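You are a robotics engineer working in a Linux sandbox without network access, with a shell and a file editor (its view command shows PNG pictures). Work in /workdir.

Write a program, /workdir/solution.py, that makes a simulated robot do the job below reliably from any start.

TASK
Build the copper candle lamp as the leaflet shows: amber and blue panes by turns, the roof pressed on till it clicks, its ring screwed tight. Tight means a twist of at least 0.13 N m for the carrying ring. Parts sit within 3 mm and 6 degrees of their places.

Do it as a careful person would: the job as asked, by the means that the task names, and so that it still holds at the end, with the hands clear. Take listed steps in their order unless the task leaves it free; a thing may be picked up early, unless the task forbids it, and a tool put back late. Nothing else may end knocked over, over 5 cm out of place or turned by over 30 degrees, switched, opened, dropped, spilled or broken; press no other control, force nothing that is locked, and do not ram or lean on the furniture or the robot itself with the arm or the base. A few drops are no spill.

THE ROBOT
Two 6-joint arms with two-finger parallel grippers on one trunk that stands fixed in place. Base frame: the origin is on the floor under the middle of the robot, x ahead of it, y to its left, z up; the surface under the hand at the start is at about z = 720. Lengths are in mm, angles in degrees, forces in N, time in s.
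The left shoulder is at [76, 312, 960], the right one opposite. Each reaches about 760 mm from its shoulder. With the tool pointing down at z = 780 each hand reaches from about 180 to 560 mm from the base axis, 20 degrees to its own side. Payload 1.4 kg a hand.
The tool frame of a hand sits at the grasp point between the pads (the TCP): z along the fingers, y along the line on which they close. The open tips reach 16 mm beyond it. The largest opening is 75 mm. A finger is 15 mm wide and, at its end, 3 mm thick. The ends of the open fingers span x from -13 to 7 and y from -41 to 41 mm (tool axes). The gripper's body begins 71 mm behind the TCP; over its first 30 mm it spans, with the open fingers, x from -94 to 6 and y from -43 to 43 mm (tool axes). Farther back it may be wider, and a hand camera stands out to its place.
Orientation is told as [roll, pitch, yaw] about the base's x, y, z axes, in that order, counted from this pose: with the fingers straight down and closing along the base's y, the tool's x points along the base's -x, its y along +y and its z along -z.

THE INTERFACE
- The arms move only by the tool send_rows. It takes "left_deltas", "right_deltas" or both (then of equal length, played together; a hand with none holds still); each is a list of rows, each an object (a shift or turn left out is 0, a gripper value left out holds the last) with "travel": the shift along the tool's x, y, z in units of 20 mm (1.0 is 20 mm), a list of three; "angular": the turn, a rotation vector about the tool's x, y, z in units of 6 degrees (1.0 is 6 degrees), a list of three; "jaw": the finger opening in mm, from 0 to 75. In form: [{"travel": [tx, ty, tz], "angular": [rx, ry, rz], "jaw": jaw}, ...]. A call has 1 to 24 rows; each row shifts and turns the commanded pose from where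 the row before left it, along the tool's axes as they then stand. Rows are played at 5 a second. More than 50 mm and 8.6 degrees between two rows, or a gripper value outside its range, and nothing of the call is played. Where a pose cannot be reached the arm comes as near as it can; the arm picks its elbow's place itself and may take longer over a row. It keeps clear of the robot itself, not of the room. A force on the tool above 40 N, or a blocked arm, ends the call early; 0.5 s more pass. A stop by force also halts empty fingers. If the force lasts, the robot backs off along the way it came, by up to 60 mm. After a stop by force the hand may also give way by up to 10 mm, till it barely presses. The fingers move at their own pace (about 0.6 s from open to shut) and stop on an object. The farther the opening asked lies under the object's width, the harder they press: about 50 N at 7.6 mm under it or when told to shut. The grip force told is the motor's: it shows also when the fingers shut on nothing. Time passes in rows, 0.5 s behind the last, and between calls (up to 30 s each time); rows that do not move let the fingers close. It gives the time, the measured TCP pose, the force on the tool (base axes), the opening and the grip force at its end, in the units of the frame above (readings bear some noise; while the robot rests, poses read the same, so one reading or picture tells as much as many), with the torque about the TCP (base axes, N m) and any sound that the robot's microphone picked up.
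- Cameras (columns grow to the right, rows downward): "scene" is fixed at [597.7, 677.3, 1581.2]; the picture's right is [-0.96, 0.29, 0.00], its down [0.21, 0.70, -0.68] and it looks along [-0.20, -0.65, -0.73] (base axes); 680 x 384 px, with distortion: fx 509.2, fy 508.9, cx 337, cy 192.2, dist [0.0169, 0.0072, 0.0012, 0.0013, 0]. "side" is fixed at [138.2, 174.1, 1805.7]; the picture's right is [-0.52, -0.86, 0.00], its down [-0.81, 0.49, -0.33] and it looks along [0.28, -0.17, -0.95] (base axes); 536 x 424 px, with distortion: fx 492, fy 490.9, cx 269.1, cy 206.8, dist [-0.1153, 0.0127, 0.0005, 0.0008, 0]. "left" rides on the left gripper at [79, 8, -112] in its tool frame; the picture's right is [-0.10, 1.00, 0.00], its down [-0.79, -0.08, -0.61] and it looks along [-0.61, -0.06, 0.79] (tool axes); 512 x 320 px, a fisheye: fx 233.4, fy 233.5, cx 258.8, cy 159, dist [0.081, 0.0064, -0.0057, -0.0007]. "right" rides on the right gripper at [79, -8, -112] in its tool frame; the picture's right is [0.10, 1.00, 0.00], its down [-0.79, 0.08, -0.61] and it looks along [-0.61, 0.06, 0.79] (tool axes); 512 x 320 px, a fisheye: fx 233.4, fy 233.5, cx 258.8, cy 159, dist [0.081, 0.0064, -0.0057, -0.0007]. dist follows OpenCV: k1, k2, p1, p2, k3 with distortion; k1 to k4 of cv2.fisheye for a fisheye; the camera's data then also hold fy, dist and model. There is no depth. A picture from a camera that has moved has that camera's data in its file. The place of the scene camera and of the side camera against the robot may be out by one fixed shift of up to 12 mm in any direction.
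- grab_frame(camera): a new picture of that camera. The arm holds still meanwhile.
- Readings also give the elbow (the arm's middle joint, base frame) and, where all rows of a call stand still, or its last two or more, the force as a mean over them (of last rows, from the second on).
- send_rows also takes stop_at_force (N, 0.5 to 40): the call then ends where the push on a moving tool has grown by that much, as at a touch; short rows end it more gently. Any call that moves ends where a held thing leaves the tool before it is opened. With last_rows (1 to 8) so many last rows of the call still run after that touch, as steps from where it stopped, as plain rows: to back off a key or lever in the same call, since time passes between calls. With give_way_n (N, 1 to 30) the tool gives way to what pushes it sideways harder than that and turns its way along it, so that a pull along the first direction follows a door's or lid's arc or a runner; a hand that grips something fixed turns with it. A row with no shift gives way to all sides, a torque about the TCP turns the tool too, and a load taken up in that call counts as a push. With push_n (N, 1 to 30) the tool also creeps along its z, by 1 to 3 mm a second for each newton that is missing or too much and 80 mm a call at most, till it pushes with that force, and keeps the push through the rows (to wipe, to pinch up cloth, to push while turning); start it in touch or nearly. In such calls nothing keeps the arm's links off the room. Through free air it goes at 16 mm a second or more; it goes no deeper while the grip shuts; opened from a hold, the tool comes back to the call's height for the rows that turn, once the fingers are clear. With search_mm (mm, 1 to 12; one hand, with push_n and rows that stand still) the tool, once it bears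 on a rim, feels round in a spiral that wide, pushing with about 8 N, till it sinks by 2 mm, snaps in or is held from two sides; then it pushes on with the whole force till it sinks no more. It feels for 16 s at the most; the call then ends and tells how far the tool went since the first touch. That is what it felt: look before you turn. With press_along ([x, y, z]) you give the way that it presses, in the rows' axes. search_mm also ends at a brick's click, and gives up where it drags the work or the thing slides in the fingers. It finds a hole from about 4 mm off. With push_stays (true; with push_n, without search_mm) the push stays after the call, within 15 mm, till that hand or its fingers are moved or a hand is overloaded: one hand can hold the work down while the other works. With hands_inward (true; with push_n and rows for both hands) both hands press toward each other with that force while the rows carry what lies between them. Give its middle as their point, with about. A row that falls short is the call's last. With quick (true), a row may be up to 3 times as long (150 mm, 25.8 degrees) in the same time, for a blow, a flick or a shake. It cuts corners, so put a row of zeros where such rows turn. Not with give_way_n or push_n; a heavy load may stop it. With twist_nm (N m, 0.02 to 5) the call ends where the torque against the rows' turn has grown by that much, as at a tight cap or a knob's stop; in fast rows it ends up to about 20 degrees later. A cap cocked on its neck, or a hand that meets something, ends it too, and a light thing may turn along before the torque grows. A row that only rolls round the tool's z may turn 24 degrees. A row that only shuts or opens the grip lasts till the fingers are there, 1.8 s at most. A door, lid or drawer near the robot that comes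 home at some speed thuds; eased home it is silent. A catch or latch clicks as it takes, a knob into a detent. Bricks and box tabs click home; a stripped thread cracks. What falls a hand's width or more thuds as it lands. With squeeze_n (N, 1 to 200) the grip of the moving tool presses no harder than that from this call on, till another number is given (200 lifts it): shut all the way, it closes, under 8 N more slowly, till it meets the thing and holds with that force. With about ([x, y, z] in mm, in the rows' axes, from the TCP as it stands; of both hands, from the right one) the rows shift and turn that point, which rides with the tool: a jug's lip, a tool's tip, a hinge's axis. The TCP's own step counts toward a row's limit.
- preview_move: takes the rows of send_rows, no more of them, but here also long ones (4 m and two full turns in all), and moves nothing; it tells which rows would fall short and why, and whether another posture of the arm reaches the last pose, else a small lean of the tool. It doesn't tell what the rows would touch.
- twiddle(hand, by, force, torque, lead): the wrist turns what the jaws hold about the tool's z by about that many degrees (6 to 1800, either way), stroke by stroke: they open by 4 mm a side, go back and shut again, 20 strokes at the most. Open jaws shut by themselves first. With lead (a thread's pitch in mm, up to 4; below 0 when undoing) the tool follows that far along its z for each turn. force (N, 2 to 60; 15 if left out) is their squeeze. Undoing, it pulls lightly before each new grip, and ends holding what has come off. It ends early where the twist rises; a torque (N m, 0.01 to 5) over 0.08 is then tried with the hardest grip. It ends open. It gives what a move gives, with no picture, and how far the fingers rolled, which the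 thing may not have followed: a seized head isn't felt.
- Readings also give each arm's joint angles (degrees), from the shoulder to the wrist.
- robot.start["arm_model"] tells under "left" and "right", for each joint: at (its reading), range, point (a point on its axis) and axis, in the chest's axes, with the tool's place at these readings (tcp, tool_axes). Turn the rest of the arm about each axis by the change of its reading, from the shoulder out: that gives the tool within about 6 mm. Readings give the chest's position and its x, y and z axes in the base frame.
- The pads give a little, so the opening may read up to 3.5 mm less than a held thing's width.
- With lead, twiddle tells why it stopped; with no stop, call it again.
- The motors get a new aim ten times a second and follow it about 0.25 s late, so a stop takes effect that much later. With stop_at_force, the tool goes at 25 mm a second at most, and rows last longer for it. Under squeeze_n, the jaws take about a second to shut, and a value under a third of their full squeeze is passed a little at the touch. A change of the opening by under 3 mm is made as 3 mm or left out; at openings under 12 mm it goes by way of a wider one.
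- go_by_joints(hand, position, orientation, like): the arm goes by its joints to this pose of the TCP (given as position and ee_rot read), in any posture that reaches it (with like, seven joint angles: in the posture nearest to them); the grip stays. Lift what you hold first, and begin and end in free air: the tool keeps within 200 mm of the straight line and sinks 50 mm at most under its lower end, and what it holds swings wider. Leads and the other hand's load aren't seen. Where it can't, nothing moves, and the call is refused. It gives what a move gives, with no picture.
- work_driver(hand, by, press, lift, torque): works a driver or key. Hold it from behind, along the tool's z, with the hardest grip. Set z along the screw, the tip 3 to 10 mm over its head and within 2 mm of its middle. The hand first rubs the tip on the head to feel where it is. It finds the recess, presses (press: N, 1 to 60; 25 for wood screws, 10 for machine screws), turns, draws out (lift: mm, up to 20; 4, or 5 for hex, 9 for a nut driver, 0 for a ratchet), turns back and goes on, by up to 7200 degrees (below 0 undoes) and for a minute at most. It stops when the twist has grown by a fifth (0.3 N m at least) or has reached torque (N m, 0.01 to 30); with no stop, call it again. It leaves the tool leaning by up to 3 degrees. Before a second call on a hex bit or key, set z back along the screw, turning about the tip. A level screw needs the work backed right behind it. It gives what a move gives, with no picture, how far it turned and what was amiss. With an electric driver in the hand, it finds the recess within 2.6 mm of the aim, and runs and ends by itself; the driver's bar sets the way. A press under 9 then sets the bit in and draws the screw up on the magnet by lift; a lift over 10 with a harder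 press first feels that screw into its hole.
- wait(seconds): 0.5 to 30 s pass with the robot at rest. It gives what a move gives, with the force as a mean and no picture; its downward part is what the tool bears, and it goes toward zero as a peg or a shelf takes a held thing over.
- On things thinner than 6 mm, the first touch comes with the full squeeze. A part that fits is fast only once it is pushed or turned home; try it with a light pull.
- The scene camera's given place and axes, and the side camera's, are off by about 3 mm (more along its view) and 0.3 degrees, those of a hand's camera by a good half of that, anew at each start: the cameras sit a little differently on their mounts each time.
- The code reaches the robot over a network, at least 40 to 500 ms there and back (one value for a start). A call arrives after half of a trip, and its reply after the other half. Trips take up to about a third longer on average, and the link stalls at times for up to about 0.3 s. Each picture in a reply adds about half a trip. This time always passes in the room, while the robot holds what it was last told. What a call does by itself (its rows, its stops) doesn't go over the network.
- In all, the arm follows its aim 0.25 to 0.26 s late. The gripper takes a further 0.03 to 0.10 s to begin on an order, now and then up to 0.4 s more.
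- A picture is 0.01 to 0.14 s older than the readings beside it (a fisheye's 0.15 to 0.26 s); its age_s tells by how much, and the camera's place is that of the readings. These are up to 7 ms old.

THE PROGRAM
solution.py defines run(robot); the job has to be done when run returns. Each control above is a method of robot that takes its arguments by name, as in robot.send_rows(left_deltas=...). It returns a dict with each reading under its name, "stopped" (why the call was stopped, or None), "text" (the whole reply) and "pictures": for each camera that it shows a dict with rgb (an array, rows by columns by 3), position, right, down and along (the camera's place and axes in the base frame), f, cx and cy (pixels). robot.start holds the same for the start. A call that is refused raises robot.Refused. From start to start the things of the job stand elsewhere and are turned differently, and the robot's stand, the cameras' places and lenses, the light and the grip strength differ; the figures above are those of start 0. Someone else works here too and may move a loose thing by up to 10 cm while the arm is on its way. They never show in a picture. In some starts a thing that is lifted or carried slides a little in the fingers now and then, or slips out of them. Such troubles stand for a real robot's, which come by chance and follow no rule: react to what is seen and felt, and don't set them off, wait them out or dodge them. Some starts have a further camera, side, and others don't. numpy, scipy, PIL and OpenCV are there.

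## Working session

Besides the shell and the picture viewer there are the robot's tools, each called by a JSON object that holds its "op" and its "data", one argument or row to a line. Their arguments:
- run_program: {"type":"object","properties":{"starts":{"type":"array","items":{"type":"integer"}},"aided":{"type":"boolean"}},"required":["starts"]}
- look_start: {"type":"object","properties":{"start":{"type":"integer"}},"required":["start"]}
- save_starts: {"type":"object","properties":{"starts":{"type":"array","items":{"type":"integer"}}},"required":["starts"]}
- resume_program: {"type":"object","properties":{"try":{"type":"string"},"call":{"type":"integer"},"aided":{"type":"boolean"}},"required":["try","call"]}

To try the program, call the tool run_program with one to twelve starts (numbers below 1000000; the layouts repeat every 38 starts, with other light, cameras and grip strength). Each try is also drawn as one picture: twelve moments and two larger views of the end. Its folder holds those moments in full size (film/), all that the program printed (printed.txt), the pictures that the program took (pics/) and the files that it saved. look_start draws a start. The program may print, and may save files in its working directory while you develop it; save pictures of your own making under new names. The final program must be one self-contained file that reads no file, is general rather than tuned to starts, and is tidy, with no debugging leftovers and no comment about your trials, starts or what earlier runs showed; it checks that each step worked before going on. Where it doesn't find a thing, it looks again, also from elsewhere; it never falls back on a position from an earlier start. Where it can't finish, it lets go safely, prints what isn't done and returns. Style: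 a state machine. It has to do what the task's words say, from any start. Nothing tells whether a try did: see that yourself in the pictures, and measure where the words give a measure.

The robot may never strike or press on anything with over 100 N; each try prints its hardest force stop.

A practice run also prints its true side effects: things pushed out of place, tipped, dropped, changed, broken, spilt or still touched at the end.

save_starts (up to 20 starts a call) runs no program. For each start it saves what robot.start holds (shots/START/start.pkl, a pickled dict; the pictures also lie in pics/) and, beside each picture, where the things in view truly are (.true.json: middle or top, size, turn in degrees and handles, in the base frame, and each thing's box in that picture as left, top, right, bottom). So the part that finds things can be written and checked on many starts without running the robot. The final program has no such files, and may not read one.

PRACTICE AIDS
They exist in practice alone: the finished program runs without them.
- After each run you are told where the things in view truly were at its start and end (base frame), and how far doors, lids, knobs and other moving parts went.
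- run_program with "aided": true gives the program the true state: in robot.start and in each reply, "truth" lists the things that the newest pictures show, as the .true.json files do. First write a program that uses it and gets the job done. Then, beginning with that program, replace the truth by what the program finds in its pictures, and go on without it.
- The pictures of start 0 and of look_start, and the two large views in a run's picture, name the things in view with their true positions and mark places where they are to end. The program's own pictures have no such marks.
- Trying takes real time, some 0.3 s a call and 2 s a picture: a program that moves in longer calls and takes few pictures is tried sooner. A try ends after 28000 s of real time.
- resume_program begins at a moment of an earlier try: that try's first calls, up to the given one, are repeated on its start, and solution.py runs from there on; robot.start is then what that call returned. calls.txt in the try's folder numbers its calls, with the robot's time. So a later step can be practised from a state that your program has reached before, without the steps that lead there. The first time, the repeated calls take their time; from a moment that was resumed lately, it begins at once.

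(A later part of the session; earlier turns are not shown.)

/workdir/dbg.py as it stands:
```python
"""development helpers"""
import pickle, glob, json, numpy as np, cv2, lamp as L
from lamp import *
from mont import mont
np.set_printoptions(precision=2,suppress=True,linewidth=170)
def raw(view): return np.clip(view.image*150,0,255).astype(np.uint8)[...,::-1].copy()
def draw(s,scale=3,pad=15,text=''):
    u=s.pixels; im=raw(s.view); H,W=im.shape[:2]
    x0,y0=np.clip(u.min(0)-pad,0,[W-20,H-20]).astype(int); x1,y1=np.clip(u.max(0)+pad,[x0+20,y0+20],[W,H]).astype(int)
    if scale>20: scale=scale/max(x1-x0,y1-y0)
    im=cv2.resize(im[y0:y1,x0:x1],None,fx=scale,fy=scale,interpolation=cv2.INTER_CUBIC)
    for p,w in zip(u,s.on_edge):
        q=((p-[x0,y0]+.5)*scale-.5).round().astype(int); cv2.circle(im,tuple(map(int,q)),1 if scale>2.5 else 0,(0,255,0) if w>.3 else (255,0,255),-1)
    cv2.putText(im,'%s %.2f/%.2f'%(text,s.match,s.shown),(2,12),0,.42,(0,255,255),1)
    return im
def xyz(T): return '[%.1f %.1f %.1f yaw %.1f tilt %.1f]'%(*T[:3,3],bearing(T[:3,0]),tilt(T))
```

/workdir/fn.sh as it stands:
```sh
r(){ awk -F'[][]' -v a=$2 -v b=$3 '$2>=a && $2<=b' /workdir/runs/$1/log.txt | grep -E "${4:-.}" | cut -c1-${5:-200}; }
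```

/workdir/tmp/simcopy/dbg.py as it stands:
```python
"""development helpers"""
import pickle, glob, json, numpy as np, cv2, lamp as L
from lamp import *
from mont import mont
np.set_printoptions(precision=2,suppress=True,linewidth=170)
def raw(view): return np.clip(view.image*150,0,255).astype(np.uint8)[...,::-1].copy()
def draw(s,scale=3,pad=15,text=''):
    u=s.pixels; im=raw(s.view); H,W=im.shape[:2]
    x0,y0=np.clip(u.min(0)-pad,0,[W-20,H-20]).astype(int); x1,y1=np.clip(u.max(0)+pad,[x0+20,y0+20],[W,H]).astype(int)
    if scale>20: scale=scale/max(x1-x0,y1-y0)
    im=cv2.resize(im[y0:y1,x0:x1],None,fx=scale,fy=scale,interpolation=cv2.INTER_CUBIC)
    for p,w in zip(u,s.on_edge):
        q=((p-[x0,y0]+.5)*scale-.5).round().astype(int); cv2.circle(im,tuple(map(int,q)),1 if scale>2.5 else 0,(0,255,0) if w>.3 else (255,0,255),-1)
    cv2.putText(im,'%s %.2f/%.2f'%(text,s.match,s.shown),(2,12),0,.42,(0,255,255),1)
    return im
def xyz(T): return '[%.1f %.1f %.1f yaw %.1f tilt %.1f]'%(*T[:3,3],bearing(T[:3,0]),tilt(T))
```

```bash
cd /workdir && cat src/c_vision.py src/b_shapes.py
```

```text
# ---------------------------------------------------------------- seeing

EDGE_BIAS = 0.3
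ON_TABLE = (0.4, 0.4, 15, 15, 15, 1.6)
FREE = (8, 8, 8, 30, 30, 30)


def sample(image, pixels, border=cv2.BORDER_REPLICATE):
    pixels = pixels.astype(np.float32)
    return cv2.remap(image, pixels[..., 0], pixels[..., 1], cv2.INTER_LINEAR, borderMode=border)


def local_grey(rgb):
    """The colour that the grey table has in each part of a picture."""
    small = cv2.resize(rgb, None, fx=0.25, fy=0.25, interpolation=cv2.INTER_AREA).astype(np.float32) + 1
    top = small.max(2)
    pale = (top > 80) & (top < 245) & (np.ptp(small, axis=2) < 0.35 * top)
    usual = np.median(small[pale], axis=0) if pale.sum() > 200 else np.full(3, 150, np.float32)
    grey = usual
    for tolerance, blur in ((0.2, 14), (0.12, 8), (0.07, 6), (0.05, 5)):
        ratio = np.log(small / grey)
        weight = pale * np.exp(-(np.ptp(ratio, axis=2) / tolerance) ** 2 - (ratio.mean(2) / 0.25) ** 2)
        sums = cv2.GaussianBlur(np.dstack([small * weight[..., None], weight]), (0, 0), blur)
        grey = (sums[..., :3] + 0.02 * grey) / (sums[..., 3:] + 0.02)
    brightness = grey.mean(2, keepdims=True) / usual.mean()
    return cv2.resize(grey * np.clip(brightness, 0.85, 1.25) / brightness, rgb.shape[1::-1])


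class View:
    """A hand camera's picture, scaled so that the grey table is 1 in each colour."""

    def __init__(self, side, picture, calibration, play=0.0):
        self.side, self.calibration = side, calibration
        self.focal = np.array([picture["f"], picture["fy"]])
        self.middle = np.array([picture["cx"], picture["cy"]])
        self.distortion = picture["dist"]
        self.joints = solve_joints(side, picture_pose(picture) @ inverse(calibration.given_mount[side]))
        self.joints[0] -= play
        self.image = picture["rgb"].astype(np.float32) / local_grey(picture["rgb"])
        self.unhidden = 1 - cv2.dilate(cv2.medianBlur(gripper_black(self.image), 5), np.ones((3, 3)))

    @property
    def tool(self):
        return self.calibration.tool(self.side, self.joints)

    @property
    def camera(self):
        return self.tool @ self.calibration.mount(self.side)

    def pixels(self, local):
        """Where points given in the camera's own frame show in the picture."""
        radius = np.hypot(local[..., 0], local[..., 1]) + 1e-9
        angle = np.minimum(np.arctan2(radius, local[..., 2]), 1.4)
        bent = angle * (1 + angle ** 2 * np.polyval(self.distortion[::-1], angle ** 2))
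        return local[..., :2] * (bent / radius)[..., None] * self.focal + self.middle

    def without(self, things):
        """The same view, with the places where these things show counted as hidden."""
        mask, to_camera = np.zeros(self.unhidden.shape, np.uint8), inverse(self.camera)
        for thing in things:
            for piece in thing.shape.pieces:
                hull = cv2.convexHull(self.pixels(apply(to_camera @ thing.pose, piece)).astype(np.float32))
                cv2.fillConvexPoly(mask, np.round(hull).astype(np.int32), 1)
        view = copy.copy(self)
        view.unhidden = self.unhidden * (1 - cv2.dilate(mask, np.ones((5, 5))))
        return view

    def shown(self, pixels):
        """How far pixels lie in the picture and clear of the gripper."""
        return sample(self.unhidden, pixels.reshape(-1, 1, 2), cv2.BORDER_CONSTANT)[:, 0]


def silhouette(pieces, step=2.5, focal=466.0):
    """Points on the outline of convex pieces (camera frame), and the outline's direction there."""
    axis = unit(np.vstack(pieces).mean(0))
    right = unit(np.cross([0, 1, 0], axis))
    facing = np.array([right, np.cross(axis, right), axis]).T

    def flatten(points):
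        local = points @ facing
        return np.clip(focal * local[:, :2] / np.maximum(local[:, 2:], 5), -1200, 1200)

    flats = [flatten(piece) for piece in pieces]
    corner = np.vstack(flats).min(0) - 8
    mask = np.zeros((np.vstack(flats).max(0) + 9 - corner).astype(int)[::-1], np.uint8)
    starts, ends = [], []
    for piece, flat in zip(pieces, flats):
        order = cv2.convexHull(flat.astype(np.float32), returnPoints=False)[:, 0]
        cv2.fillConvexPoly(mask, np.round((flat[order] - corner) * 16).astype(np.int32), 1, shift=4)
        starts.append(piece[order])
        ends.append(piece[np.roll(order, -1)])
    starts, ends = np.vstack(starts), np.vstack(ends)
    sides = flatten(ends) - flatten(starts)
    run = np.r_[0, np.cumsum(np.linalg.norm(sides, axis=1))]
    marks = np.arange(step, run[-1], 2 * step)
    side = np.searchsorted(run, marks) - 1
    share = ((marks - run[side]) / np.diff(run)[side])[:, None]
    points = starts[side] + share * (ends - starts)[side]
    outward = unit(sides[side])[:, ::-1] * [1, -1]
    outer = np.ones(len(points), bool)
    for away in (2, 5):
        column, row = np.round(flatten(points) + away * outward - corner).astype(int).T
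        outer &= mask[row, column] == 0
    return points[outer], unit(ends - starts)[side][outer]


def nearest_edges(view, shape, pixels, normals, reach):
    """Offsets along the normals to where the shape's colour ends, and how distinct those edges are."""
    offsets = np.arange(-reach - 2.5, reach + 2.6, 0.5)
    line = pixels[:, None] + offsets[:, None] * normals[:, None]
    along = (normals[:, ::-1] * [1, -1])[:, None]
    profile = (2 * sample(view.image, line) + sample(view.image, line + along) + sample(view.image, line - along)) / 4
    share = shape.edge_colour(profile)
    slope = np.linalg.norm(profile[:, 6:-4] - profile[:, 4:-6], axis=2)
    offsets = offsets[5:-5]
    score = slope * np.clip(share[:, 1:-9] - share[:, 10:], shape.any_edge, 1) * (1 - gripper_black(profile[:, 10:]))
    score *= np.exp(-0.5 * (offsets / (0.9 * reach)) ** 2)
    rows, peak = np.arange(len(pixels))[:, None], score.argmax(1)
    for _ in range(3):
        peak = np.clip(peak, 1, len(offsets) - 2)
        before, at, after = slope[rows, peak[:, None] + [-1, 0, 1]].T
        summit = offsets[peak] + 0.5 * np.clip(0.5 * (before - after) / np.minimum(before - 2 * at + after, -1e-6), -1, 1)
        peak = peak + np.argmax([before, at, after], axis=0) - 1
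    return summit + EDGE_BIAS, ramp(score.max(1), 0.01, 0.04)


class Sighting:
    """A shape's pose, fitted to its outline in one view, starting from a guess.

    spread tells how sure the guess is: turns about and shifts along the given axes, or else upright ones through its middle.
    support counts the outline's points that lie on an edge, match is their share of the visible ones,
    and shown is the share of the outline that is visible.
    """

    def __init__(self, view, shape, guess, spread, reaches=(6, 4, 3, 2, 2), axes=None):
        self.view, self.shape, self.pose = view, shape, guess
        self.match = self.shown = self.support = 0.0
        axes = shift(*apply(guess, shape.centre)) if axes is None else axes
        both = np.kron(np.eye(2), axes[:3, :3])
        prior = both @ np.diag(np.array(spread, float) ** -2) @ both.T
        self.covariance = np.linalg.inv(prior)
        camera, centre, change = view.camera, axes[:3, 3], np.zeros(6)
        for reach in reaches:
            local = inverse(camera) @ self.pose
            points, ways = silhouette([apply(local, piece) for piece in shape.pieces])
            if len(points) < 8:
                return
            pixels = view.pixels(points)
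            flow = np.stack([view.pixels(points + step) - pixels for step in np.eye(3) * 0.01], axis=2) * 100
            normals = unit(np.einsum("nij,nj->ni", flow, ways))[:, ::-1] * [1, -1]
            offsets, distinct = nearest_edges(view, shape, pixels, normals, reach)
            shown = view.shown(pixels + 3 * normals) * view.shown(pixels - normals)
            push = np.einsum("ni,nij->nj", normals, flow) @ camera[:3, :3].T
            slope = np.c_[np.cross(apply(camera, points) - centre - change[3:], push) * np.pi / 180, push]
            step = np.zeros(6)
            for scale in np.maximum(0.5, reach / np.array([2, 4, 6, 8])):
                weight = distinct * shown / (1 + ((offsets - slope @ step) / scale) ** 2) ** 2 / max(scale, 0.7) ** 2
                information = slope.T @ (slope * weight[:, None]) + prior
                step = np.linalg.solve(information, slope.T @ (weight * offsets) - prior @ change)
            change += step
            self.pose = shift(*change[3:]) @ turn_about(centre, change[:3]) @ guess
        self.covariance = np.linalg.inv(information)
        self.pixels, self.on_edge = pixels, distinct * shown * (np.abs(offsets - slope @ step) < 1)
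        self.shown, self.support = shown.mean(), self.on_edge.sum()
        self.match = self.support / (shown.sum() + 5)


def colour_field(views, colour, front=0):
    """A function that tells, for rows of points, in what share of the views each has a colour.

    What shows against the floor before the table's front does not count.
    """
    maps = [(view, view.camera, np.dstack([colour(view.image) * view.unhidden, view.unhidden])) for view in views]

    def field(points):
        sums = 0
        for view, camera, image in maps:
            eye, rays = camera[:3, 3], points - camera[:3, 3]
            behind = eye[0] + rays[..., :1] * (TABLE - eye[2]) / np.minimum(rays[..., 2:], -1)
            sums = sums + sample(image, view.pixels(rays @ camera[:3, :3]), cv2.BORDER_CONSTANT) * (behind > front)
        return (sums[..., 0] + 0.05) / (sums[..., 1] + 0.2)
    return field


def propose(field, shape, rests, low, high, step, count, allowed=None):
    """The resting poses between two corners of the table that best fill a shape with its colour."""
    pad, layer_height, layers = int(130 / step), 6.0, {}
    xs, ys = (np.arange(a - pad * step, b + pad * step, step) for a, b in zip(low, high))
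    floor = np.stack(np.meshgrid(xs, ys, [TABLE], indexing="ij"), axis=-1)[:, :, 0]

    def filled(points):
        total = 0
        for i, j, k in np.round(points / [step, step, layer_height]).astype(int):
            if k not in layers:
                layers[k] = field(floor + UP * k * layer_height)
            total = total + layers[k][pad + i:len(xs) - pad + i, pad + j:len(ys) - pad + j]
        return total / len(points)

    poses = [shift(*-apply(turn(z=yaw) @ rest, shape.centre)[:2]) @ turn(z=yaw) @ rest
             for rest, period in rests for yaw in range(0, period, 10)]
    scores = np.array([filled(apply(each, shape.core)) - filled(apply(each, shape.halo)) for each in poses])
    spots = floor[pad:-pad, pad:-pad]
    best, which = scores.max(0), scores.argmax(0)
    if allowed:
        best[~allowed(spots.reshape(-1, 3)).reshape(best.shape)] = 0
    found = []
    while len(found) < count and best.max() > 0.08:
        cell = np.unravel_index(best.argmax(), best.shape)
        found.append((best[cell], shift(*spots[cell]) @ poses[which[cell]]))
        best[np.linalg.norm(spots - spots[cell], axis=2) < 20] = 0
    return found


def propose_askew(field, shape, low, high):
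    """Like propose, but the best of all poses over the table: random ones are bettered in ever smaller steps."""
    random = np.random.default_rng(0)
    points = np.vstack([shape.core, shape.halo]) - shape.centre

    def filled(turns, centres):
        placed = points @ turns.transpose(0, 2, 1) + centres[:, None]
        inside, beside = np.split(field(placed), [len(shape.core)], axis=1)
        return inside.mean(1) - beside.mean(1) - ramp(placed[:, :len(shape.core), 2].min(1), TABLE, TABLE - 20)

    centres = random.uniform([*low, TABLE], [*high, TABLE + 130], (20000, 3))
    centres = centres[np.argsort(-field(centres[:, None])[:, 0])[:600]]
    turns, tries = Rotation.random(len(centres), random).as_matrix(), 16
    for step, keep in zip(np.geomspace(14, 0.5, 40), np.geomspace(600, 12, 40).astype(int)):
        noise = random.normal(0, step, (len(centres), tries, 6)) * np.linspace(0, 1, tries)[:, None]
        changes = Rotation.from_rotvec(2.5 * noise[..., :3].reshape(-1, 3), degrees=True).as_matrix()
        turns, centres = changes @ turns.repeat(tries, 0), (centres[:, None] + noise[..., 3:]).reshape(-1, 3)
        scores = filled(turns, centres)
        best = np.arange(0, len(scores), tries) + scores.reshape(-1, tries).argmax(1)
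        best = best[np.argsort(-scores[best])[:keep]]
        turns, centres, scores = turns[best], centres[best], scores[best]
    return scores[0], pose(turns[0], centres[0]) @ shift(*-shape.centre)


# ---------------------------------------------------------------- colours

def hue_saturation_value(image):
    return cv2.split(cv2.cvtColor(np.ascontiguousarray(image, np.float32), cv2.COLOR_RGB2HSV))


def copper(image):
    hue, saturation, value = hue_saturation_value(image)
    hue = wrap(hue)
    return ramp(hue, -8, 2) * ramp(hue, 29, 23) * ramp(saturation, 0.2, 0.4) * ramp(value, 0.05, 0.12)


def brass(image):
    hue, saturation, value = hue_saturation_value(image)
    return ramp(hue, 26, 34) * ramp(hue, 62, 54) * ramp(saturation, 0.3, 0.55) * ramp(value, 0.05, 0.12)


def wax(image):
    red, green, blue_ = np.moveaxis(image, -1, 0) + 0.02
    yellow = np.log((red + 2 * green) / (3 * blue_))
    likeness = ramp(yellow, 0.015, 0.1) + ramp(green, 1.06, 1.25) * ramp(yellow, -0.02, 0.03)
    return np.minimum(likeness, 1) * ramp(yellow, 0.36, 0.26) * ramp(green, 0.5, 0.65) * ramp(red / green, 1.3, 1.2)


def wax_or_white(image):
    _, saturation, value = hue_saturation_value(image)
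    return 0.6 * wax(image) + 0.4 * ramp(saturation, 0.4, 0.25) * ramp(value, 0.4, 1.3)


def warmth(image):
    return np.log((image[..., 0] + 0.03) / (image[..., 2] + 0.03))


def amber(image):
    """A pane is deep yellow while it stands and pale orange when it lies."""
    warm = warmth(image)
    yellow = warmth(image[..., [1, 1, 2]]) / np.maximum(warm, 0.1)
    pale = ramp(warm, 0.22, 0.34) * ramp(yellow, 0.4, 0.48) * ramp(yellow, 0.7, 0.6) * ramp(image[..., 0], 0.65, 0.85)
    return np.maximum(ramp(warm, 0.48, 0.72) * ramp(yellow, 0.49, 0.58), pale)


def blue(image):
    return ramp(warmth(image), -0.1, -0.45)


def yellowish(image):
    return ramp(image[..., 1] - image[..., 2], -0.6, 0.6) * 2


def bluish(image):
    return -yellowish(image)


def gripper_black(image):
    _, saturation, value = hue_saturation_value(image)
    return ramp(value, 0.62, 0.45) * np.maximum(ramp(saturation, 0.4, 0.3), ramp(value, 0.12, 0.05))


EDGE_COLOURS = {wax: wax_or_white, amber: yellowish, blue: bluish}


# ---------------------------------------------------------------- shapes of the parts

def disc(radius, z, corners=24):
    angles = np.arange(corners) * 2 * np.pi / corners
    return np.c_[radius * np.cos(angles), radius * np.sin(angles), np.full(corners, z)]


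def lathed(*profile):
    return np.vstack([disc(radius, z) for radius, z in profile])


def hexagonal(*profile):
    return np.vstack([disc(apothem / np.cos(np.pi / 6), z, 6) for apothem, z in profile])


def lattice(xs, ys, zs):
    return np.array(list(itertools.product(xs, ys, zs)), float)


def cylinder(radius, low, high, x=0.0, y=0.0):
    return [x, y, (low + high) / 2, 0, 0, (high - low) / 2, radius]


def block(xs, ys, zs):
    return [*np.mean([xs, ys, zs], axis=1), *np.ptp([xs, ys, zs], axis=1) / 2, 0]


def solid_distances(local, solids):
    """Signed distances of points (solid, point, xyz) to boxes with rounded upright edges."""
    beyond = np.abs(local - solids[:, None, :3]) - solids[:, None, 3:6]
    x, y, z = beyond[..., 0], beyond[..., 1], beyond[..., 2]
    flat = np.hypot(np.maximum(x, 0), np.maximum(y, 0)) + np.minimum(np.maximum(x, y), 0) - solids[:, None, 6]
    return np.hypot(np.maximum(flat, 0), np.maximum(z, 0)) + np.minimum(np.maximum(flat, z), 0)


class Shape:
    """A part as convex pieces (for its outline) and as solids (for keeping clear of it).

    rests are the ways in which it can lie on the table, each with its period in yaw.
    core are points inside it; halo are points in the free air beside it.
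    """

    def __init__(self, colour, pieces, solids, rests=(), core=(UP,), halo=(UP,)):
        self.colour, self.pieces, self.solids, self.rests = colour, pieces, np.array(solids, float), rests
        self.edge_colour, self.any_edge = EDGE_COLOURS.get(colour, colour), 0.4 if colour is wax else 0
        self.core, self.halo = np.vstack(core), np.vstack(halo)
        corners = np.vstack(pieces)
        self.centre = (corners.min(0) + corners.max(0)) / 2
        self.height = corners[:, 2].max()
        self.hull = corners[np.unique(np.round(corners / 6), axis=0, return_index=True)[1]]


POST_RADIUS, POST_TOP, SLOT_APOTHEM, FLOOR_HEIGHT = 60.4, 119.7, 53.6, 20.0
HOLDER_HEIGHT, CANDLE_HEIGHT, KNOB_TOP, STUD_TOP = 46.0, 56.0, 82.6, 91.0
EYE_CENTRE, EYE_RADIUS, EYE_WIRE, COLLAR_HEIGHT = 30.2, 16.1, 2.9, 11.6
PANE_WIDTH, PANE_HEIGHT, RACK_FLOOR, RACK_TOP = 53.0, 98.0, 8.0, 24.0
HOLDER_SEAT, CANDLE_SEAT, PANE_SEAT, ROOF_SEAT, RING_SEAT, THREAD_START = 13.0, 41.0, 20.0, 111.0, 195.0, 198.0
STANDING = np.eye(4)
PANE_FLIP = turn_about((0, 0, PANE_HEIGHT / 2), (180, 0, 0))


def frame_shape():
    section = [(66.5, 0), (61.2, 9.2), (54.2, 5.2), (54.2, -5.2), (61.2, -9.2)]
    post = np.array([(x, y, z) for x, y in section for z in (5, POST_TOP)])
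    pieces = [hexagonal((68, 0), (68, 3.8), (58.5, 16)), hexagonal((55.7, 1), (55.7, 32))]
    pieces += [apply(turn(z=60 * k), post) for k in range(6)]
    solids = [cylinder(76, 0, 12), cylinder(65, 0, 32)]
    solids += [cylinder(9, 0, POST_TOP, x, y) for x, y, _ in disc(POST_RADIUS, 0, 6)]
    core = [disc(POST_RADIUS, z, 6) for z in (48, 72, 96, 112)] + [disc(60, 8, 12), disc(25, 16, 6)]
    halo = [disc(92, 0, 18)] + [apply(turn(z=30), disc(64, z, 6)) for z in (96, 112)]
    return Shape(copper, pieces, solids, [(STANDING, 60)], core, halo)


def roof_shape():
    pieces = [hexagonal((60.6, 0), (60.6, 10)), hexagonal((69, 9.5), (69, 10.7), (46.7, 22.7)),
              hexagonal((46.7, 10), (46.7, 34.5), (34, 51.1), (7.8, 65.1)), lathed((13.8, 50), (13.8, KNOB_TOP))]
    solids = [cylinder(78, 0, 14), cylinder(62, 0, 24), cylinder(51, 0, 42), cylinder(35, 0, 56),
              cylinder(14, 0, KNOB_TOP), cylinder(3, 0, STUD_TOP)]
    core = [disc(70, 10, 6), disc(58, 16, 12), disc(40, 32, 6), disc(20, 48, 6), disc(4, 72, 3)]
    halo = [apply(turn(z=30), disc(79, 10, 6)), disc(90, 10, 18)]
    return Shape(copper, pieces, solids, [(STANDING, 60)], core, halo)


def holder_shape():
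    pieces = [lathed((19, 0), (19, 7), (6.5, 13)), lathed((6.5, 7), (6.5, 25)), lathed((15, 23.5), (15, HOLDER_HEIGHT))]
    lying = shift(z=19) @ turn(x=96)
    core = [disc(13, 4, 6), disc(10, 28, 4), disc(11, 40, 6)]
    return Shape(brass, pieces, [cylinder(19, 0, 12), cylinder(15, 0, HOLDER_HEIGHT)], [(STANDING, 1), (lying, 360)],
                 core, [disc(30, 0, 10), disc(26, 44, 10), disc(1, 60, 2)])


def candle_shape():
    lying = shift(z=11) @ turn(x=90)
    core = [disc(5, z, 4) for z in (8, 20, 32, 48)]
    halo = [disc(20, z, 8) for z in (0, 28, 56)] + [disc(1, 76, 2)]
    return Shape(wax, [lathed((11, 0), (11, CANDLE_HEIGHT))], [cylinder(11, 0, 61)], [(STANDING, 1), (lying, 180)], core, halo)


def ring_shape():
    def circle(radius, corners):
        return apply(shift(z=EYE_CENTRE) @ turn(x=90), disc(radius, 0, corners))

    wire = apply(shift(x=EYE_RADIUS) @ turn(x=90), disc(EYE_WIRE, 0, 10))
    link = np.vstack([wire, apply(turn(z=20), wire)])
    pieces = [lathed((10.7, 0), (10.7, COLLAR_HEIGHT))]
    pieces += [apply(shift(z=EYE_CENTRE) @ turn(x=90) @ turn(z=20 * k), link) for k in range(18)]
    solids = [cylinder(11, 0, COLLAR_HEIGHT), block((-19, 19), (-3, 3), (COLLAR_HEIGHT, 50))]
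    lying = shift(z=13) @ turn(x=102.5)
    core = [circle(EYE_RADIUS, 12), disc(6, 3, 4), disc(6, 9, 4)]
    halo = [circle(5, 6), circle(27, 12)[:7], lattice((-19, 19), (0,), (0, 6)), lattice((-6, 6), (0,), (-10,))]
    return Shape(brass, pieces, solids, [(lying, 360), (STANDING, 180)], core, halo)


def pane_shape(colour):
    half = PANE_WIDTH / 2
    sheet = lattice((-1.5, 1.5), (-half, half), (0, PANE_HEIGHT))
    lying = shift(z=1.5) @ turn(y=90)
    core = [lattice((0,), (-23, 0, 23), (4, 26, 49, 72, 94))]
    halo = [lattice((0,), (-31, 31), (4, 26, 49, 72, 94)), lattice((0,), (-23, 0, 23), (-5, 103))]
    shape = Shape(colour, [sheet], [block((-1.5, 1.5), (-half, half), (0, PANE_HEIGHT))], [(lying, 180)], core, halo)
    shape.hull = lattice((0,), np.linspace(-half, half, 5), np.linspace(0, PANE_HEIGHT, 6))
    return shape


FRAME, ROOF, HOLDER, CANDLE, RING = frame_shape(), roof_shape(), holder_shape(), candle_shape(), ring_shape()
ROOFED_FRAME = Shape(copper, FRAME.pieces + [piece + ROOF_SEAT * UP for piece in ROOF.pieces],
                     np.vstack([FRAME.solids, ROOF.solids + np.eye(7)[2] * ROOF_SEAT]), FRAME.rests,
                     [FRAME.core, ROOF.core + ROOF_SEAT * UP], [disc(92, 0, 18), ROOF.halo + ROOF_SEAT * UP])
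PANE = {"amber": pane_shape(amber), "blue": pane_shape(blue)}
RACK = Shape(None, [lattice((-70, 70), (-85, 85), (0, RACK_TOP))], [block((-70, 70), (-85, 85), (0, RACK_TOP))])
RACK_SLOTS = {f"{colour} pane {row + 2}": shift(50 * row, 43 * side * (1 if row else -1), RACK_FLOOR)
              for colour, side in (("amber", -1), ("blue", 1)) for row in (-1, 0, 1)}


def filled_rack_shape(slots):
    """The rack is recognised by the blue panes in it."""
    sheet = lattice((-1.5, 1.5), (-PANE_WIDTH / 2, PANE_WIDTH / 2), (RACK_TOP - RACK_FLOOR, PANE_HEIGHT))
    core = lattice((0,), (-21, 0, 21), (24, 48, 72, 90))
    halo = np.vstack([lattice((0,), (-33, 33), (24, 48, 72, 90)), lattice((0,), (-21, 0, 21), (106,))])
    pieces, cores, halos = ([apply(slot, points) for slot in slots] for points in (sheet, core, halo))
    return Shape(blue, pieces, [], [(STANDING, 360)], cores, halos)


SHAPES = {"frame": FRAME, "roof": ROOF, "holder": HOLDER, "candle": CANDLE, "ring": RING, "rack": RACK,
          **{name: PANE[name.split()[0]] for name in RACK_SLOTS}}
```

```bash
cd /workdir && . ./fn.sh; r 040_start93 300 471 . 220 | head -150; cat proxy.py
```

```text
[300]   see held amber pane 2 0.95/0.85 ('grip', array([12.8, -1. , 42.9]), 'tilt 0.7') 
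[300]   see frame 0.91/0.41 [430.1 50.8 719.3 yaw -1.7 tilt 0.2] 
[300]   rel [39.4 -25.1 141.8 yaw 149.1 tilt 0.5] F [-4.8, 2.9, -2.4] lag [-2.6  0.2  3.7] true 
[302]   see held amber pane 2 0.93/0.85 ('grip', array([12.9, -1. , 42.9]), 'tilt 0.2') 
[302]   see frame 0.92/0.41 [430.1 50.5 720.2 yaw -1.7 tilt 0.2] 
[302]   rel [44.9 -26.3 126.3 yaw 149.2 tilt 0.1] F [-1.4, 1.7, 0.8] lag [-1.7  0.2  4.5] true 
[304]   see held amber pane 2 0.96/0.84 ('grip', array([12.9, -1. , 42.9]), 'tilt 0.2') 
[304]   see frame 0.91/0.42 [429.9 50.4 720.2 yaw -1.8 tilt 0.2] 
[304]   rel [46.2 -27.7 126.0 yaw 149.9 tilt 0.0] F [-0.3, -0.6, -1.2] lag [-1.5 -0.5  4.3] true 
[306]   see held amber pane 2 0.89/0.85 ('grip', array([12.8, -1. , 42.9]), 'tilt 0.5') 
[306]   see frame 0.89/0.42 [429.8 50.6 720.6 yaw -2.0 tilt 0.3] 
[306]   rel [45.3 -26.9 113.2 yaw 150.4 tilt 0.2] F [-1.2, 0.7, -0.7] lag [-1.9 -0.2  4.1] true 
[308]   see held amber pane 2 0.82/0.84 ('grip', array([12.8, -1. , 42.9]), 'tilt 0.6') 
[308]   see frame 0.92/0.44 [429.5 50.7 720.5 yaw -2.0 tilt 0.5] 
[308]   rel [45.5 -27.0 105.2 yaw 150.5 tilt 0.1] F [0.2, 0.4, 1.9] lag [-1.8 -0.3  4.3] true 
[311]   jaws left 62 -> 62.4 N 0.0
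[313] STATE choose ['amber pane 1'] amber pane 2 left 0.39 meet=False spot=None t=473
[313] STATE pick ['amber pane 1'] amber pane 3 left 0.39 meet=False spot=None t=473
[314]   jaws left 66 -> 65.4 N 0.0
[316]   see amber pane 3 0.61/0.83 [462.5 318.1 729.1 yaw -166.4 tilt 1.0] 
[318]   see amber pane 3 0.61/0.84 [462.6 318.8 728.7 yaw -166.0 tilt 0.9] 
[320]   see amber pane 3 0.65/0.85 [463.5 319.1 728.4 yaw -166.3 tilt 0.7] 
[321]   jaws left 0 -> 52.5 N 14.5
[322]   STOP stopped in row 8 (left hand): the held thing left the tool; the commanded pose is now the measured one
[322] Setback: the amber pane 3 has slipped out of the fingers
[322] STATE recover ['amber pane 1'] amber pane 3 left 0.39 meet=False spot=None t=485
[324]   jaws left 28 -> 28.5 N 0.0
[326]   jaws right 51 -> 50.7 N 0.0
[333] cand amber pane 3 3 [(0.51, 0.81, 463, 313, 0), (0.25, 0.45, 400, 220, 98), (0.07, 0.35, 332, 191, 90)]
[333] STATE choose ['amber pane 1'] amber pane 3 left 0.39 meet=False spot=None t=504
[333] STATE pick ['amber pane 1'] amber pane 1 left 0.35 meet=False spot=None t=504
[334]   jaws left 66 -> 65.4 N 0.2
[336]   see amber pane 1 0.88/0.48 [558.7 342.3 728.3 yaw -167.1 tilt 0.8] 
[338]   see amber pane 1 0.88/0.45 [559.7 342.3 728.1 yaw -166.5 tilt 0.8] 
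[340]   see amber pane 1 0.87/0.42 [559.6 341.5 727.9 yaw -167.5 tilt 1.0] 
[341]   jaws left 0 -> 52.5 N 14.2
[343]   see held amber pane 1 0.96/0.85 ('grip', array([17.2,  0.5, 41.4]), 'tilt 1.1') 
[343] STATE put_in ['amber pane 1'] amber pane 1 left 0.35 meet=False spot=None t=518
[345]   see held amber pane 1 0.80/0.85 ('grip', array([17.2,  0.5, 41.4]), 'tilt 0.5') 
[345]   see frame 0.69/0.38 [429.2 49.8 720.8 yaw -2.2 tilt 0.2] 
[345]   rel [-46.7 -28.1 135.2 yaw -150.1 tilt 0.4] F [-0.8, 1.1, 0.2] lag [-0.5 -1.7  1.3] true 
[347]   see held amber pane 1 0.87/0.85 ('grip', array([17.2,  0.6, 41.4]), 'tilt 0.5') 
[347]   see frame 0.80/0.39 [428.6 48.7 721.1 yaw -1.9 tilt 0.2] 
[347]   rel [-47.2 -26.1 122.8 yaw -150.5 tilt 0.3] F [1.6, -1.1, 0.4] lag [-0.6 -0.6  0.5] true 
[349]   see held amber pane 1 0.81/0.85 ('grip', array([17.2,  0.5, 41.4]), 'tilt 0.1') 
[349]   see frame 0.69/0.38 [431.4 49.0 719.7 yaw -3.2 tilt 0.2] 
[349]   rel [-46.8 -28.4 126.4 yaw -149.0 tilt 0.3] F [-1.4, 2.5, -0.9] lag [ 0.4 -0.5  1.2] true 
[351]   see held amber pane 1 0.86/0.85 ('grip', array([17.2,  0.5, 41.4]), 'tilt 0.2') 
[351]   see frame 0.77/0.39 [428.7 48.5 721.5 yaw -1.9 tilt 0.2] 
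[351]   rel [-46.1 -24.2 123.0 yaw -150.5 tilt 0.2] F [1.2, -2.0, -0.5] lag [-0.4 -0.  -0.3] true 
[353]   see held amber pane 1 0.76/0.84 ('grip', array([17.2,  0.5, 41.4]), 'tilt 0.4') 
[353]   see frame 0.74/0.38 [428.4 48.4 721.0 yaw -2.1 tilt 0.1] 
[353]   rel [-44.3 -26.3 126.0 yaw -150.2 tilt 0.4] F [-0.6, 2.6, -1.3] lag [0.3 0.1 1. ] true 
[355]   see held amber pane 1 0.81/0.85 ('grip', array([17.2,  0.5, 41.4]), 'tilt 0.2') 
[355]   see frame 0.73/0.38 [431.1 49.6 719.5 yaw -3.8 tilt 0.3] 
[355]   rel [-46.5 -30.5 128.4 yaw -148.4 tilt 0.5] F [-0.5, 0.3, -0.9] lag [ 1.  -0.4  1.9] true 
[357]   see held amber pane 1 0.83/0.85 ('grip', array([17.2,  0.5, 41.4]), 'tilt 0.3') 
[357]   see frame 0.81/0.39 [429.1 48.9 721.1 yaw -2.0 tilt 0.1] 
[357]   rel [-46.4 -24.3 125.9 yaw -151.2 tilt 0.3] F [0.4, 0.1, -0.4] lag [0.4 0.  0.9] true 
[359]   see held amber pane 1 0.82/0.85 ('grip', array([18.4,  0.3, 40.5]), 'tilt 1.1') 
[359]   see frame 0.84/0.39 [428.3 49.5 720.0 yaw -2.0 tilt 0.3] 
[359]   rel [-45.9 -24.8 120.6 yaw -151.7 tilt 1.1] F [-0.1, -3.0, 8.8] lag [2.  1.3 6.5] true 
[361]   see held amber pane 1 0.79/0.85 ('grip', array([18.4,  0.3, 40.5]), 'tilt 1.6') 
[361]   see frame 0.73/0.38 [428.8 48.9 721.3 yaw -2.5 tilt 0.2] 
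[361]   rel [-48.4 -25.5 142.9 yaw -151.1 tilt 1.5] F [-0.4, 0.4, -2.1] lag [0.7 0.9 0.2] true 
[363]   see held amber pane 1 0.83/0.85 ('grip', array([18.5,  0.3, 40.5]), 'tilt 0.5') 
[363]   see frame 0.76/0.38 [428.2 48.3 720.9 yaw -2.3 tilt 0.1] 
[363]   rel [-47.0 -24.9 125.0 yaw -150.6 tilt 0.4] F [1.3, -0.9, 0.3] lag [-0.7  1.   1.8] true 
[365]   see held amber pane 1 0.85/0.85 ('grip', array([18.5,  0.3, 40.5]), 'tilt 0.1') 
[365]   see frame 0.67/0.37 [431.7 49.3 719.3 yaw -3.3 tilt 0.1] 
[365]   rel [-48.5 -28.5 125.7 yaw -149.2 tilt 0.1] F [1.2, -0.6, -0.7] lag [0.1 0.7 0.9] true 
[367]   see held amber pane 1 0.81/0.85 ('grip', array([18.4,  0.3, 40.5]), 'tilt 0.1') 
[367]   see frame 0.62/0.37 [431.8 49.7 719.2 yaw -3.9 tilt 0.1] 
[367]   rel [-47.1 -29.8 125.1 yaw -148.6 tilt 0.1] F [0.5, -1.7, 0.5] lag [-0.4 -0.7  0.2] true 
[369]   see held amber pane 1 0.80/0.85 ('grip', array([18.5,  0.3, 40.5]), 'tilt 0.1') 
[369]   see frame 0.69/0.37 [432.6 50.0 719.1 yaw -3.8 tilt 0.1] 
[369]   rel [-47.3 -26.6 125.1 yaw -149.7 tilt 0.1] F [1.0, -4.5, -0.1] lag [-0.3  0.1 -0. ] true 
[371]   see held amber pane 1 0.87/0.85 ('grip', array([20.6,  0.3, 39.1]), 'tilt 2.6') 
[371]   see frame 0.64/0.36 [431.7 50.3 718.0 yaw -3.6 tilt 0.3] 
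[371]   rel [-46.1 -26.8 122.3 yaw -150.1 tilt 2.8] F [0.8, -2.1, 8.0] lag [3.3 1.7 7.3] true 
[373]   see held amber pane 1 0.81/0.85 ('grip', array([20.6,  0.4, 39.1]), 'tilt 3.7') 
[373]   see frame 0.68/0.35 [432.3 50.1 718.9 yaw -3.2 tilt 0.3] 
[373]   rel [-50.0 -29.0 144.7 yaw -150.7 tilt 3.7] F [-1.5, 1.8, -1.3] lag [ 1.9 -0.1  1.5] true 
[375]   see held amber pane 1 0.79/0.85 ('grip', array([20.6,  0.4, 39.1]), 'tilt 0.5') 
[375]   see frame 0.81/0.35 [428.0 48.5 720.5 yaw -2.1 tilt 0.2] 
[375]   rel [-44.7 -24.9 124.1 yaw -151.4 tilt 0.5] F [-0.8, 1.8, 0.3] lag [-0.7  0.1  2.9] true 
[377]   see held amber pane 1 0.82/0.85 ('grip', array([20.5,  0.4, 39.1]), 'tilt 0.1') 
[377]   see frame 0.72/0.34 [428.1 47.9 720.5 yaw -2.4 tilt 0.1] 
[377]   rel [-45.7 -27.1 123.6 yaw -150.3 tilt 0.1] F [-0.3, 2.0, -0.9] lag [-0.2 -0.3  1.9] true 
[379]   see held amber pane 1 0.85/0.85 ('grip', array([20.6,  0.4, 39. ]), 'tilt 0.3') 
[379]   see frame 0.80/0.35 [427.4 47.7 720.7 yaw -2.2 tilt 0.1] 
[379]   rel [-47.2 -26.8 124.1 yaw -150.3 tilt 0.3] F [0.1, 3.6, -0.6] lag [-0.7 -0.3  2.1] true 
[381]   see held amber pane 1 0.80/0.86 ('grip', array([20.6,  0.4, 39.1]), 'tilt 0.3') 
[381]   see frame 0.78/0.37 [427.8 48.0 720.9 yaw -2.0 tilt 0.1] 
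[381]   rel [-46.6 -27.3 112.6 yaw -150.3 tilt 0.3] F [1.7, -3.2, 0.9] lag [ 0.2 -0.8  1.1] true 
[383]   see held amber pane 1 0.76/0.85 ('grip', array([20.5,  0.4, 39. ]), 'tilt 0.3') 
[383]   see frame 0.81/0.39 [427.3 48.0 720.6 yaw -2.3 tilt 0.2] 
[383]   rel [-46.4 -27.1 105.7 yaw -150.3 tilt 0.3] F [0.7, -1.4, 1.0] lag [-0.1 -0.5  1.9] true 
[386]   jaws left 62 -> 62.4 N 0.0
[388] STATE choose ['amber pane 3'] amber pane 1 left 0.35 meet=False spot=None t=564
[388] STATE pick ['amber pane 3'] amber pane 3 left 0.45 meet=False spot=None t=564
[389]   jaws left 66 -> 65.4 N 0.1
[391]   see amber pane 3 0.47/1.00 [458.4 316.7 728.8 yaw -164.8 tilt 1.1] 
[393]   see amber pane 3 0.49/1.00 [458.6 318.1 728.9 yaw -164.4 tilt 1.3] 
[395]   see amber pane 3 0.50/1.00 [459.1 318.0 728.8 yaw -164.4 tilt 1.2] 
[397]   see amber pane 3 0.49/1.00 [458.8 319.1 729.2 yaw -164.0 tilt 1.2] 
[398]   jaws left 0 -> 52.5 N 15.2
[400]   see held amber pane 3 0.44/0.87 ('grip', array([18.8, -0.1, 40.6]), 'tilt 1.4') 
[400] STATE put_in ['amber pane 3'] amber pane 3 left 0.45 meet=False spot=None t=578
[402]   see held amber pane 3 0.33/0.88 ('grip', array([18.8, -0.1, 40.6]), 'tilt 0.6') 
[402]   see frame 0.78/0.37 [431.0 53.0 720.4 yaw -2.0 tilt 0.2] 
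[402]   rel [-2.6 50.9 134.8 yaw 89.9 tilt 0.7] F [-2.5, 1.3, -1.4] lag [0.7 1.5 0.6] true 
[404]   see held amber pane 3 0.24/0.87 ('grip', array([18.8, -0.1, 40.6]), 'tilt 0.6') 
[404]   see frame 0.83/0.39 [431.4 53.3 720.9 yaw -1.9 tilt 0.3] 
[404]   rel [-0.9 55.4 123.5 yaw 89.8 tilt 0.8] F [0.0, -0.8, 0.4] lag [-0.6  1.5  1.2] true 
[406]   see held amber pane 3 0.32/0.86 ('grip', array([18.8, -0.2, 40.6]), 'tilt 0.4') 
[406]   see frame 0.83/0.38 [431.7 53.2 720.8 yaw -1.9 tilt 0.3] 
[406]   rel [-1.5 54.6 123.1 yaw 89.9 tilt 0.3] F [-3.1, 1.2, -0.7] lag [-1.2  1.7 -0.1] true 
[408]   see held amber pane 3 0.22/0.88 ('grip', array([18.8, -0.1, 40.6]), 'tilt 0.1') 
[408]   see frame 0.86/0.38 [431.6 53.4 720.7 yaw -2.0 tilt 0.3] 
[408]   rel [1.1 53.1 125.0 yaw 90.0 tilt 0.2] F [-3.4, 0.5, -0.5] lag [-0.2  1.1  0.6] true 
[410]   see held amber pane 3 0.21/0.88 ('grip', array([18.8, -0.1, 40.6]), 'tilt 0.2') 
[410]   see frame 0.86/0.38 [431.5 53.3 720.7 yaw -2.0 tilt 0.2] 
[410]   rel [1.3 53.2 125.0 yaw 89.9 tilt 0.2] F [-3.2, 1.1, -1.4] lag [0.4 0.7 0.6] true 
[412]   see held amber pane 3 0.20/0.87 ('grip', array([18.8, -0.2, 40.6]), 'tilt 0.3') 
[412] Setback: the amber pane 3 does not show as it was held
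[412] STATE recover ['amber pane 3'] amber pane 3 left 0.45 meet=False spot=None t=591
[415]   jaws right 63 -> 62.7 N 0.0
[417]   see held amber pane 3 0.41/0.85 ('grip', array([18. , -0.3, 41.1]), 'tilt 0.9') 
[417] STATE put_in ['amber pane 3'] amber pane 3 left 0.45 meet=False spot=None t=600
[419]   see held amber pane 3 0.25/0.88 ('grip', array([18. , -0.3, 41.1]), 'tilt 0.2') 
[419]   see frame 0.83/0.38 [431.5 53.3 720.8 yaw -2.3 tilt 0.2] 
[419]   rel [-0.3 54.1 133.0 yaw 90.9 tilt 0.4] F [1.7, -0.4, -0.7] lag [-0.2  0.2 -0.9] true 
[421]   see held amber pane 3 0.34/0.87 ('grip', array([18. , -0.3, 41.1]), 'tilt 0.4') 
[421]   see frame 0.79/0.38 [431.6 53.5 720.8 yaw -2.2 tilt 0.3] 
[421]   rel [-1.7 54.1 127.7 yaw 90.4 tilt 0.4] F [-0.1, -0.2, 0.0] lag [-1.6  1.3 -0.3] true 
[423]   see held amber pane 3 0.26/0.88 ('grip', array([18. , -0.3, 41.1]), 'tilt 0.3') 
[423]   see frame 0.88/0.38 [431.5 53.0 720.5 yaw -2.2 tilt 0.3] 
[423]   rel [0.4 53.1 128.9 yaw 90.1 tilt 0.2] F [-3.7, 1.6, -1.8] lag [-1.   0.5  0.5] true 
[425]   see held amber pane 3 0.24/0.86 ('grip', array([18. , -0.3, 41.1]), 'tilt 0.3') 
[425]   see frame 0.88/0.41 [431.6 53.4 720.3 yaw -2.2 tilt 0.3] 
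[425]   rel [1.2 52.5 114.3 yaw 89.8 tilt 0.2] F [-2.9, 0.8, -0.8] lag [-0.1  0.1  1. ] true 
[427]   see held amber pane 3 0.25/0.87 ('grip', array([18. , -0.4, 41.1]), 'tilt 0.4') 
[427]   see frame 0.86/0.42 [431.5 53.1 720.4 yaw -2.3 tilt 0.3] 
[427]   rel [0.3 52.8 105.1 yaw 89.9 tilt 0.1] F [0.1, -0.7, 0.9] lag [-0.7  0.3  1.4] true 
[428] Setback: the amber pane 3 does not run down its grooves
[428] STATE recover ['amber pane 3'] amber pane 3 left 0.45 meet=False spot=None t=615
[431]   jaws right 75 -> 74.7 N 0.1
[433]   see held amber pane 3 0.06/0.88 ('grip', array([18.2,  1. , 41. ]), 'tilt 0.4') 
[433] STATE put_in ['amber pane 3'] amber pane 3 left 0.45 meet=False spot=None t=624
from dbg import *
import traceback, builtins, os, functools, time
LOG=None; P=None; TILES=[]
def log(*a):
    global LOG
    if LOG is None: LOG=open('log.txt','w')
    builtins.print('[%d]'%(P.n if P else 0),*a,file=LOG,flush=True)
L.print=log
class Proxy:
    """counts calls, keeps replies"""
    def __init__(s,robot,first=0):
        global P; P=s
        s.r=robot; s.start=robot.start; s.Refused=robot.Refused; s.n=first; s.log=[('start',{},robot.start)]; s.truth={}
        s.note(robot.start)
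    def note(s,o):
        new={}
        for t in o.get('truth') or []: new.setdefault(t['name'],[]).append(t)
        s.truth.update(new)
    def __getattr__(s,name):
        if name.startswith('__'): raise AttributeError(name)
        f=getattr(s.r,name)
        def call(**k):
            o=f(**k); s.n+=1; s.log.append((name,k,o)); s.note(o)
            if o.get('stopped'): log('  STOP',o['stopped'][:170])
            snd=[l for l in o['text'].split('\n') if 'sound' in l.lower() or 'microphone' in l.lower() or 'heard' in l.lower()]
            if snd: log('  SOUND',snd)
            return o
        return call
    def save(s): pickle.dump(s.log,open('log.pkl','wb')); pickle.dump(TILES,open('tiles.pkl','wb'))
class Pk(pickle.Pickler):
    def persistent_id(s,o):
        if isinstance(o,Shape):
            for k,v in {**SHAPES,'roofed':ROOFED_FRAME}.items():
                if v is o: return k
        if isinstance(o,Proxy): return 'robot'
class Up(pickle.Unpickler):
    def persistent_load(s,k): return P if k=='robot' else {**SHAPES,'roofed':ROOFED_FRAME}[k]
def snapshot(job,tag,extra=None):
    rep=job.reply; job.reply={k:v for k,v in rep.items() if k!='pictures'}
    try: Pk(open('snap_%s.pkl'%tag,'wb')).dump((job,P.n,extra))
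    except Exception as e: log('no snapshot',e)
    job.reply=rep
def restore(path):
    job,n,extra=Up(open(path,'rb')).load()
    if P: P.n=n; open('first.txt','w').write(str(n))
    return job,extra
NAMES={'frame':'copper frame','roof':'copper roof','holder':'candle holder','candle':'short candle','ring':'carrying ring'}
def true(name):
    t=P.truth.get(NAMES.get(name,name))
    return '%s y%s t%s'%(t[0]['centre'],t[0]['yaw'],t[0]['tilt']) if t else ''
def after(cls,name,f):
    if not hasattr(cls,name): return
    g=getattr(cls,name)
    @functools.wraps(g)
    def w(*a,**k):
        r=g(*a,**k); f(r,*a,**k); return r
    setattr(cls,name,w)
LAST=[None]
after(Sighting,'__init__',lambda r,s,*a,**k: LAST.__setitem__(0,s))
def keep(s,text):
    if s is not None and hasattr(s,'pixels'): TILES.append((P.n,text,cv2.imencode('.png',draw(s,330,text='%d %s'%(P.n,text)))[1]))
def sighted(name):
    g=getattr(Scout,name)
    def w(sc,view,what,*a,**k):
        nm=what if isinstance(what,str) else 'held '+what.held_name
        s=None
        try: s=g(sc,view,what,*a,**k); return s
        finally:
            s=s or LAST[0]; keep(s,nm)
            log('  see',nm,'%.2f/%.2f'%(s.match,s.shown),xyz(s.pose) if isinstance(what,str) else ('grip',apply(inverse(what.pose)@s.pose,s.shape.centre).round(1),'tilt %.1f'%tilt(s.pose)),true(what) if isinstance(what,str) else '')
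    setattr(Scout,name,w)
sighted('sight'); sighted('sight_held')
after(Scout,'candidates',lambda r,s,v,name,*a: log('cand',name,len(v),[(round(float(x),2),round(float(b.match),2),*map(int,b.pose[:2,3]),int(tilt(b.pose))) for x,b in r[:3]]))
after(Arm,'jaws',lambda r,a,o,*b,**k: log('  jaws',a.side,round(o),'->',r,'N',a.reading('grasp_force')))
def truerel(name):
    f=P.truth.get('copper frame'); t=P.truth.get(NAMES.get(name,name.rsplit(' ',1)[0]))
    if not f or not t: return ''
    f=f[0]; t=min(t,key=lambda t:np.linalg.norm(np.subtract(t['centre'],f['centre'])[:2])-t['centre'][2]*('pane' in name))
    return '%s z%s t%s ft%s'%(np.subtract(t['centre'],f['centre'])[:2],t['foot_top_z'][0]-720,t['tilt'],f['tilt'])
def rel(job,arm):
    T=inverse(job.things['frame'].pose)@arm.held.pose; return T
def plantext(p):
    if p.arm is None: return 'none'
    return '%s %s %.2f meet=%s spot=%s'%(p.name,p.arm.side,p.rating,p.meeting is not None,xyz(p.spot) if p.spot is not None else None)
def before(cls,name,f):
    g=getattr(cls,name)
    @functools.wraps(g)
    def w(*a,**k):
        f(*a,**k); return g(*a,**k)
    setattr(cls,name,w)
SNAPS=[True]
def entering(name):
    def f(j):
        log('STATE',name,j.left[:1],plantext(j.plan),'t=%.0f'%j.reply.get('clock',0))
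        if SNAPS[0] and P and name in ('choose','put_in','press_roof','screw','recover'): snapshot(j,'%s%d'%(name,P.n),name)
    return f
for nm in 'survey choose slide_frame move_part pick hand_over put_in press_roof screw recover withdraw report'.split(): before(Job,nm,entering(nm))
after(Worker,'turn_ring',lambda r,w,arm,h,angle: log('  stroke',arm.side,angle,'tight',r,'ring',xyz(w.things['ring'].place),'frame',xyz(w.frame.pose),'true',true('ring'),true('frame')))
after(Arm,'twist',lambda r,a,*b,**k: log('  twist',b[1:],'gone %.1f'%r,a.reading('force'),a.reading('ft_torque')))
after(Arm,'press',lambda r,a,*b,**k: log('  press',b,k,a.reading('force'),a.job.reply.get('heard'),[l for l in a.job.reply['text'].split('\n') if 'felt' in l or 'sank' in l or 'first touch' in l][:1]))
after(Worker,'watch',lambda r,j,arm,*a,**k: log('  rel',xyz(rel(j,arm)),'F',arm.reading('force'),'lag',(arm.pose-arm.aim)[:3,3].round(1),'true',truerel(arm.held_name)))
def guarded(robot,f):
    p=Proxy(robot)
    try: f(p)
    except Exception: log(traceback.format_exc(limit=-4)); builtins.print(traceback.format_exc(limit=-1))
    p.save()
```

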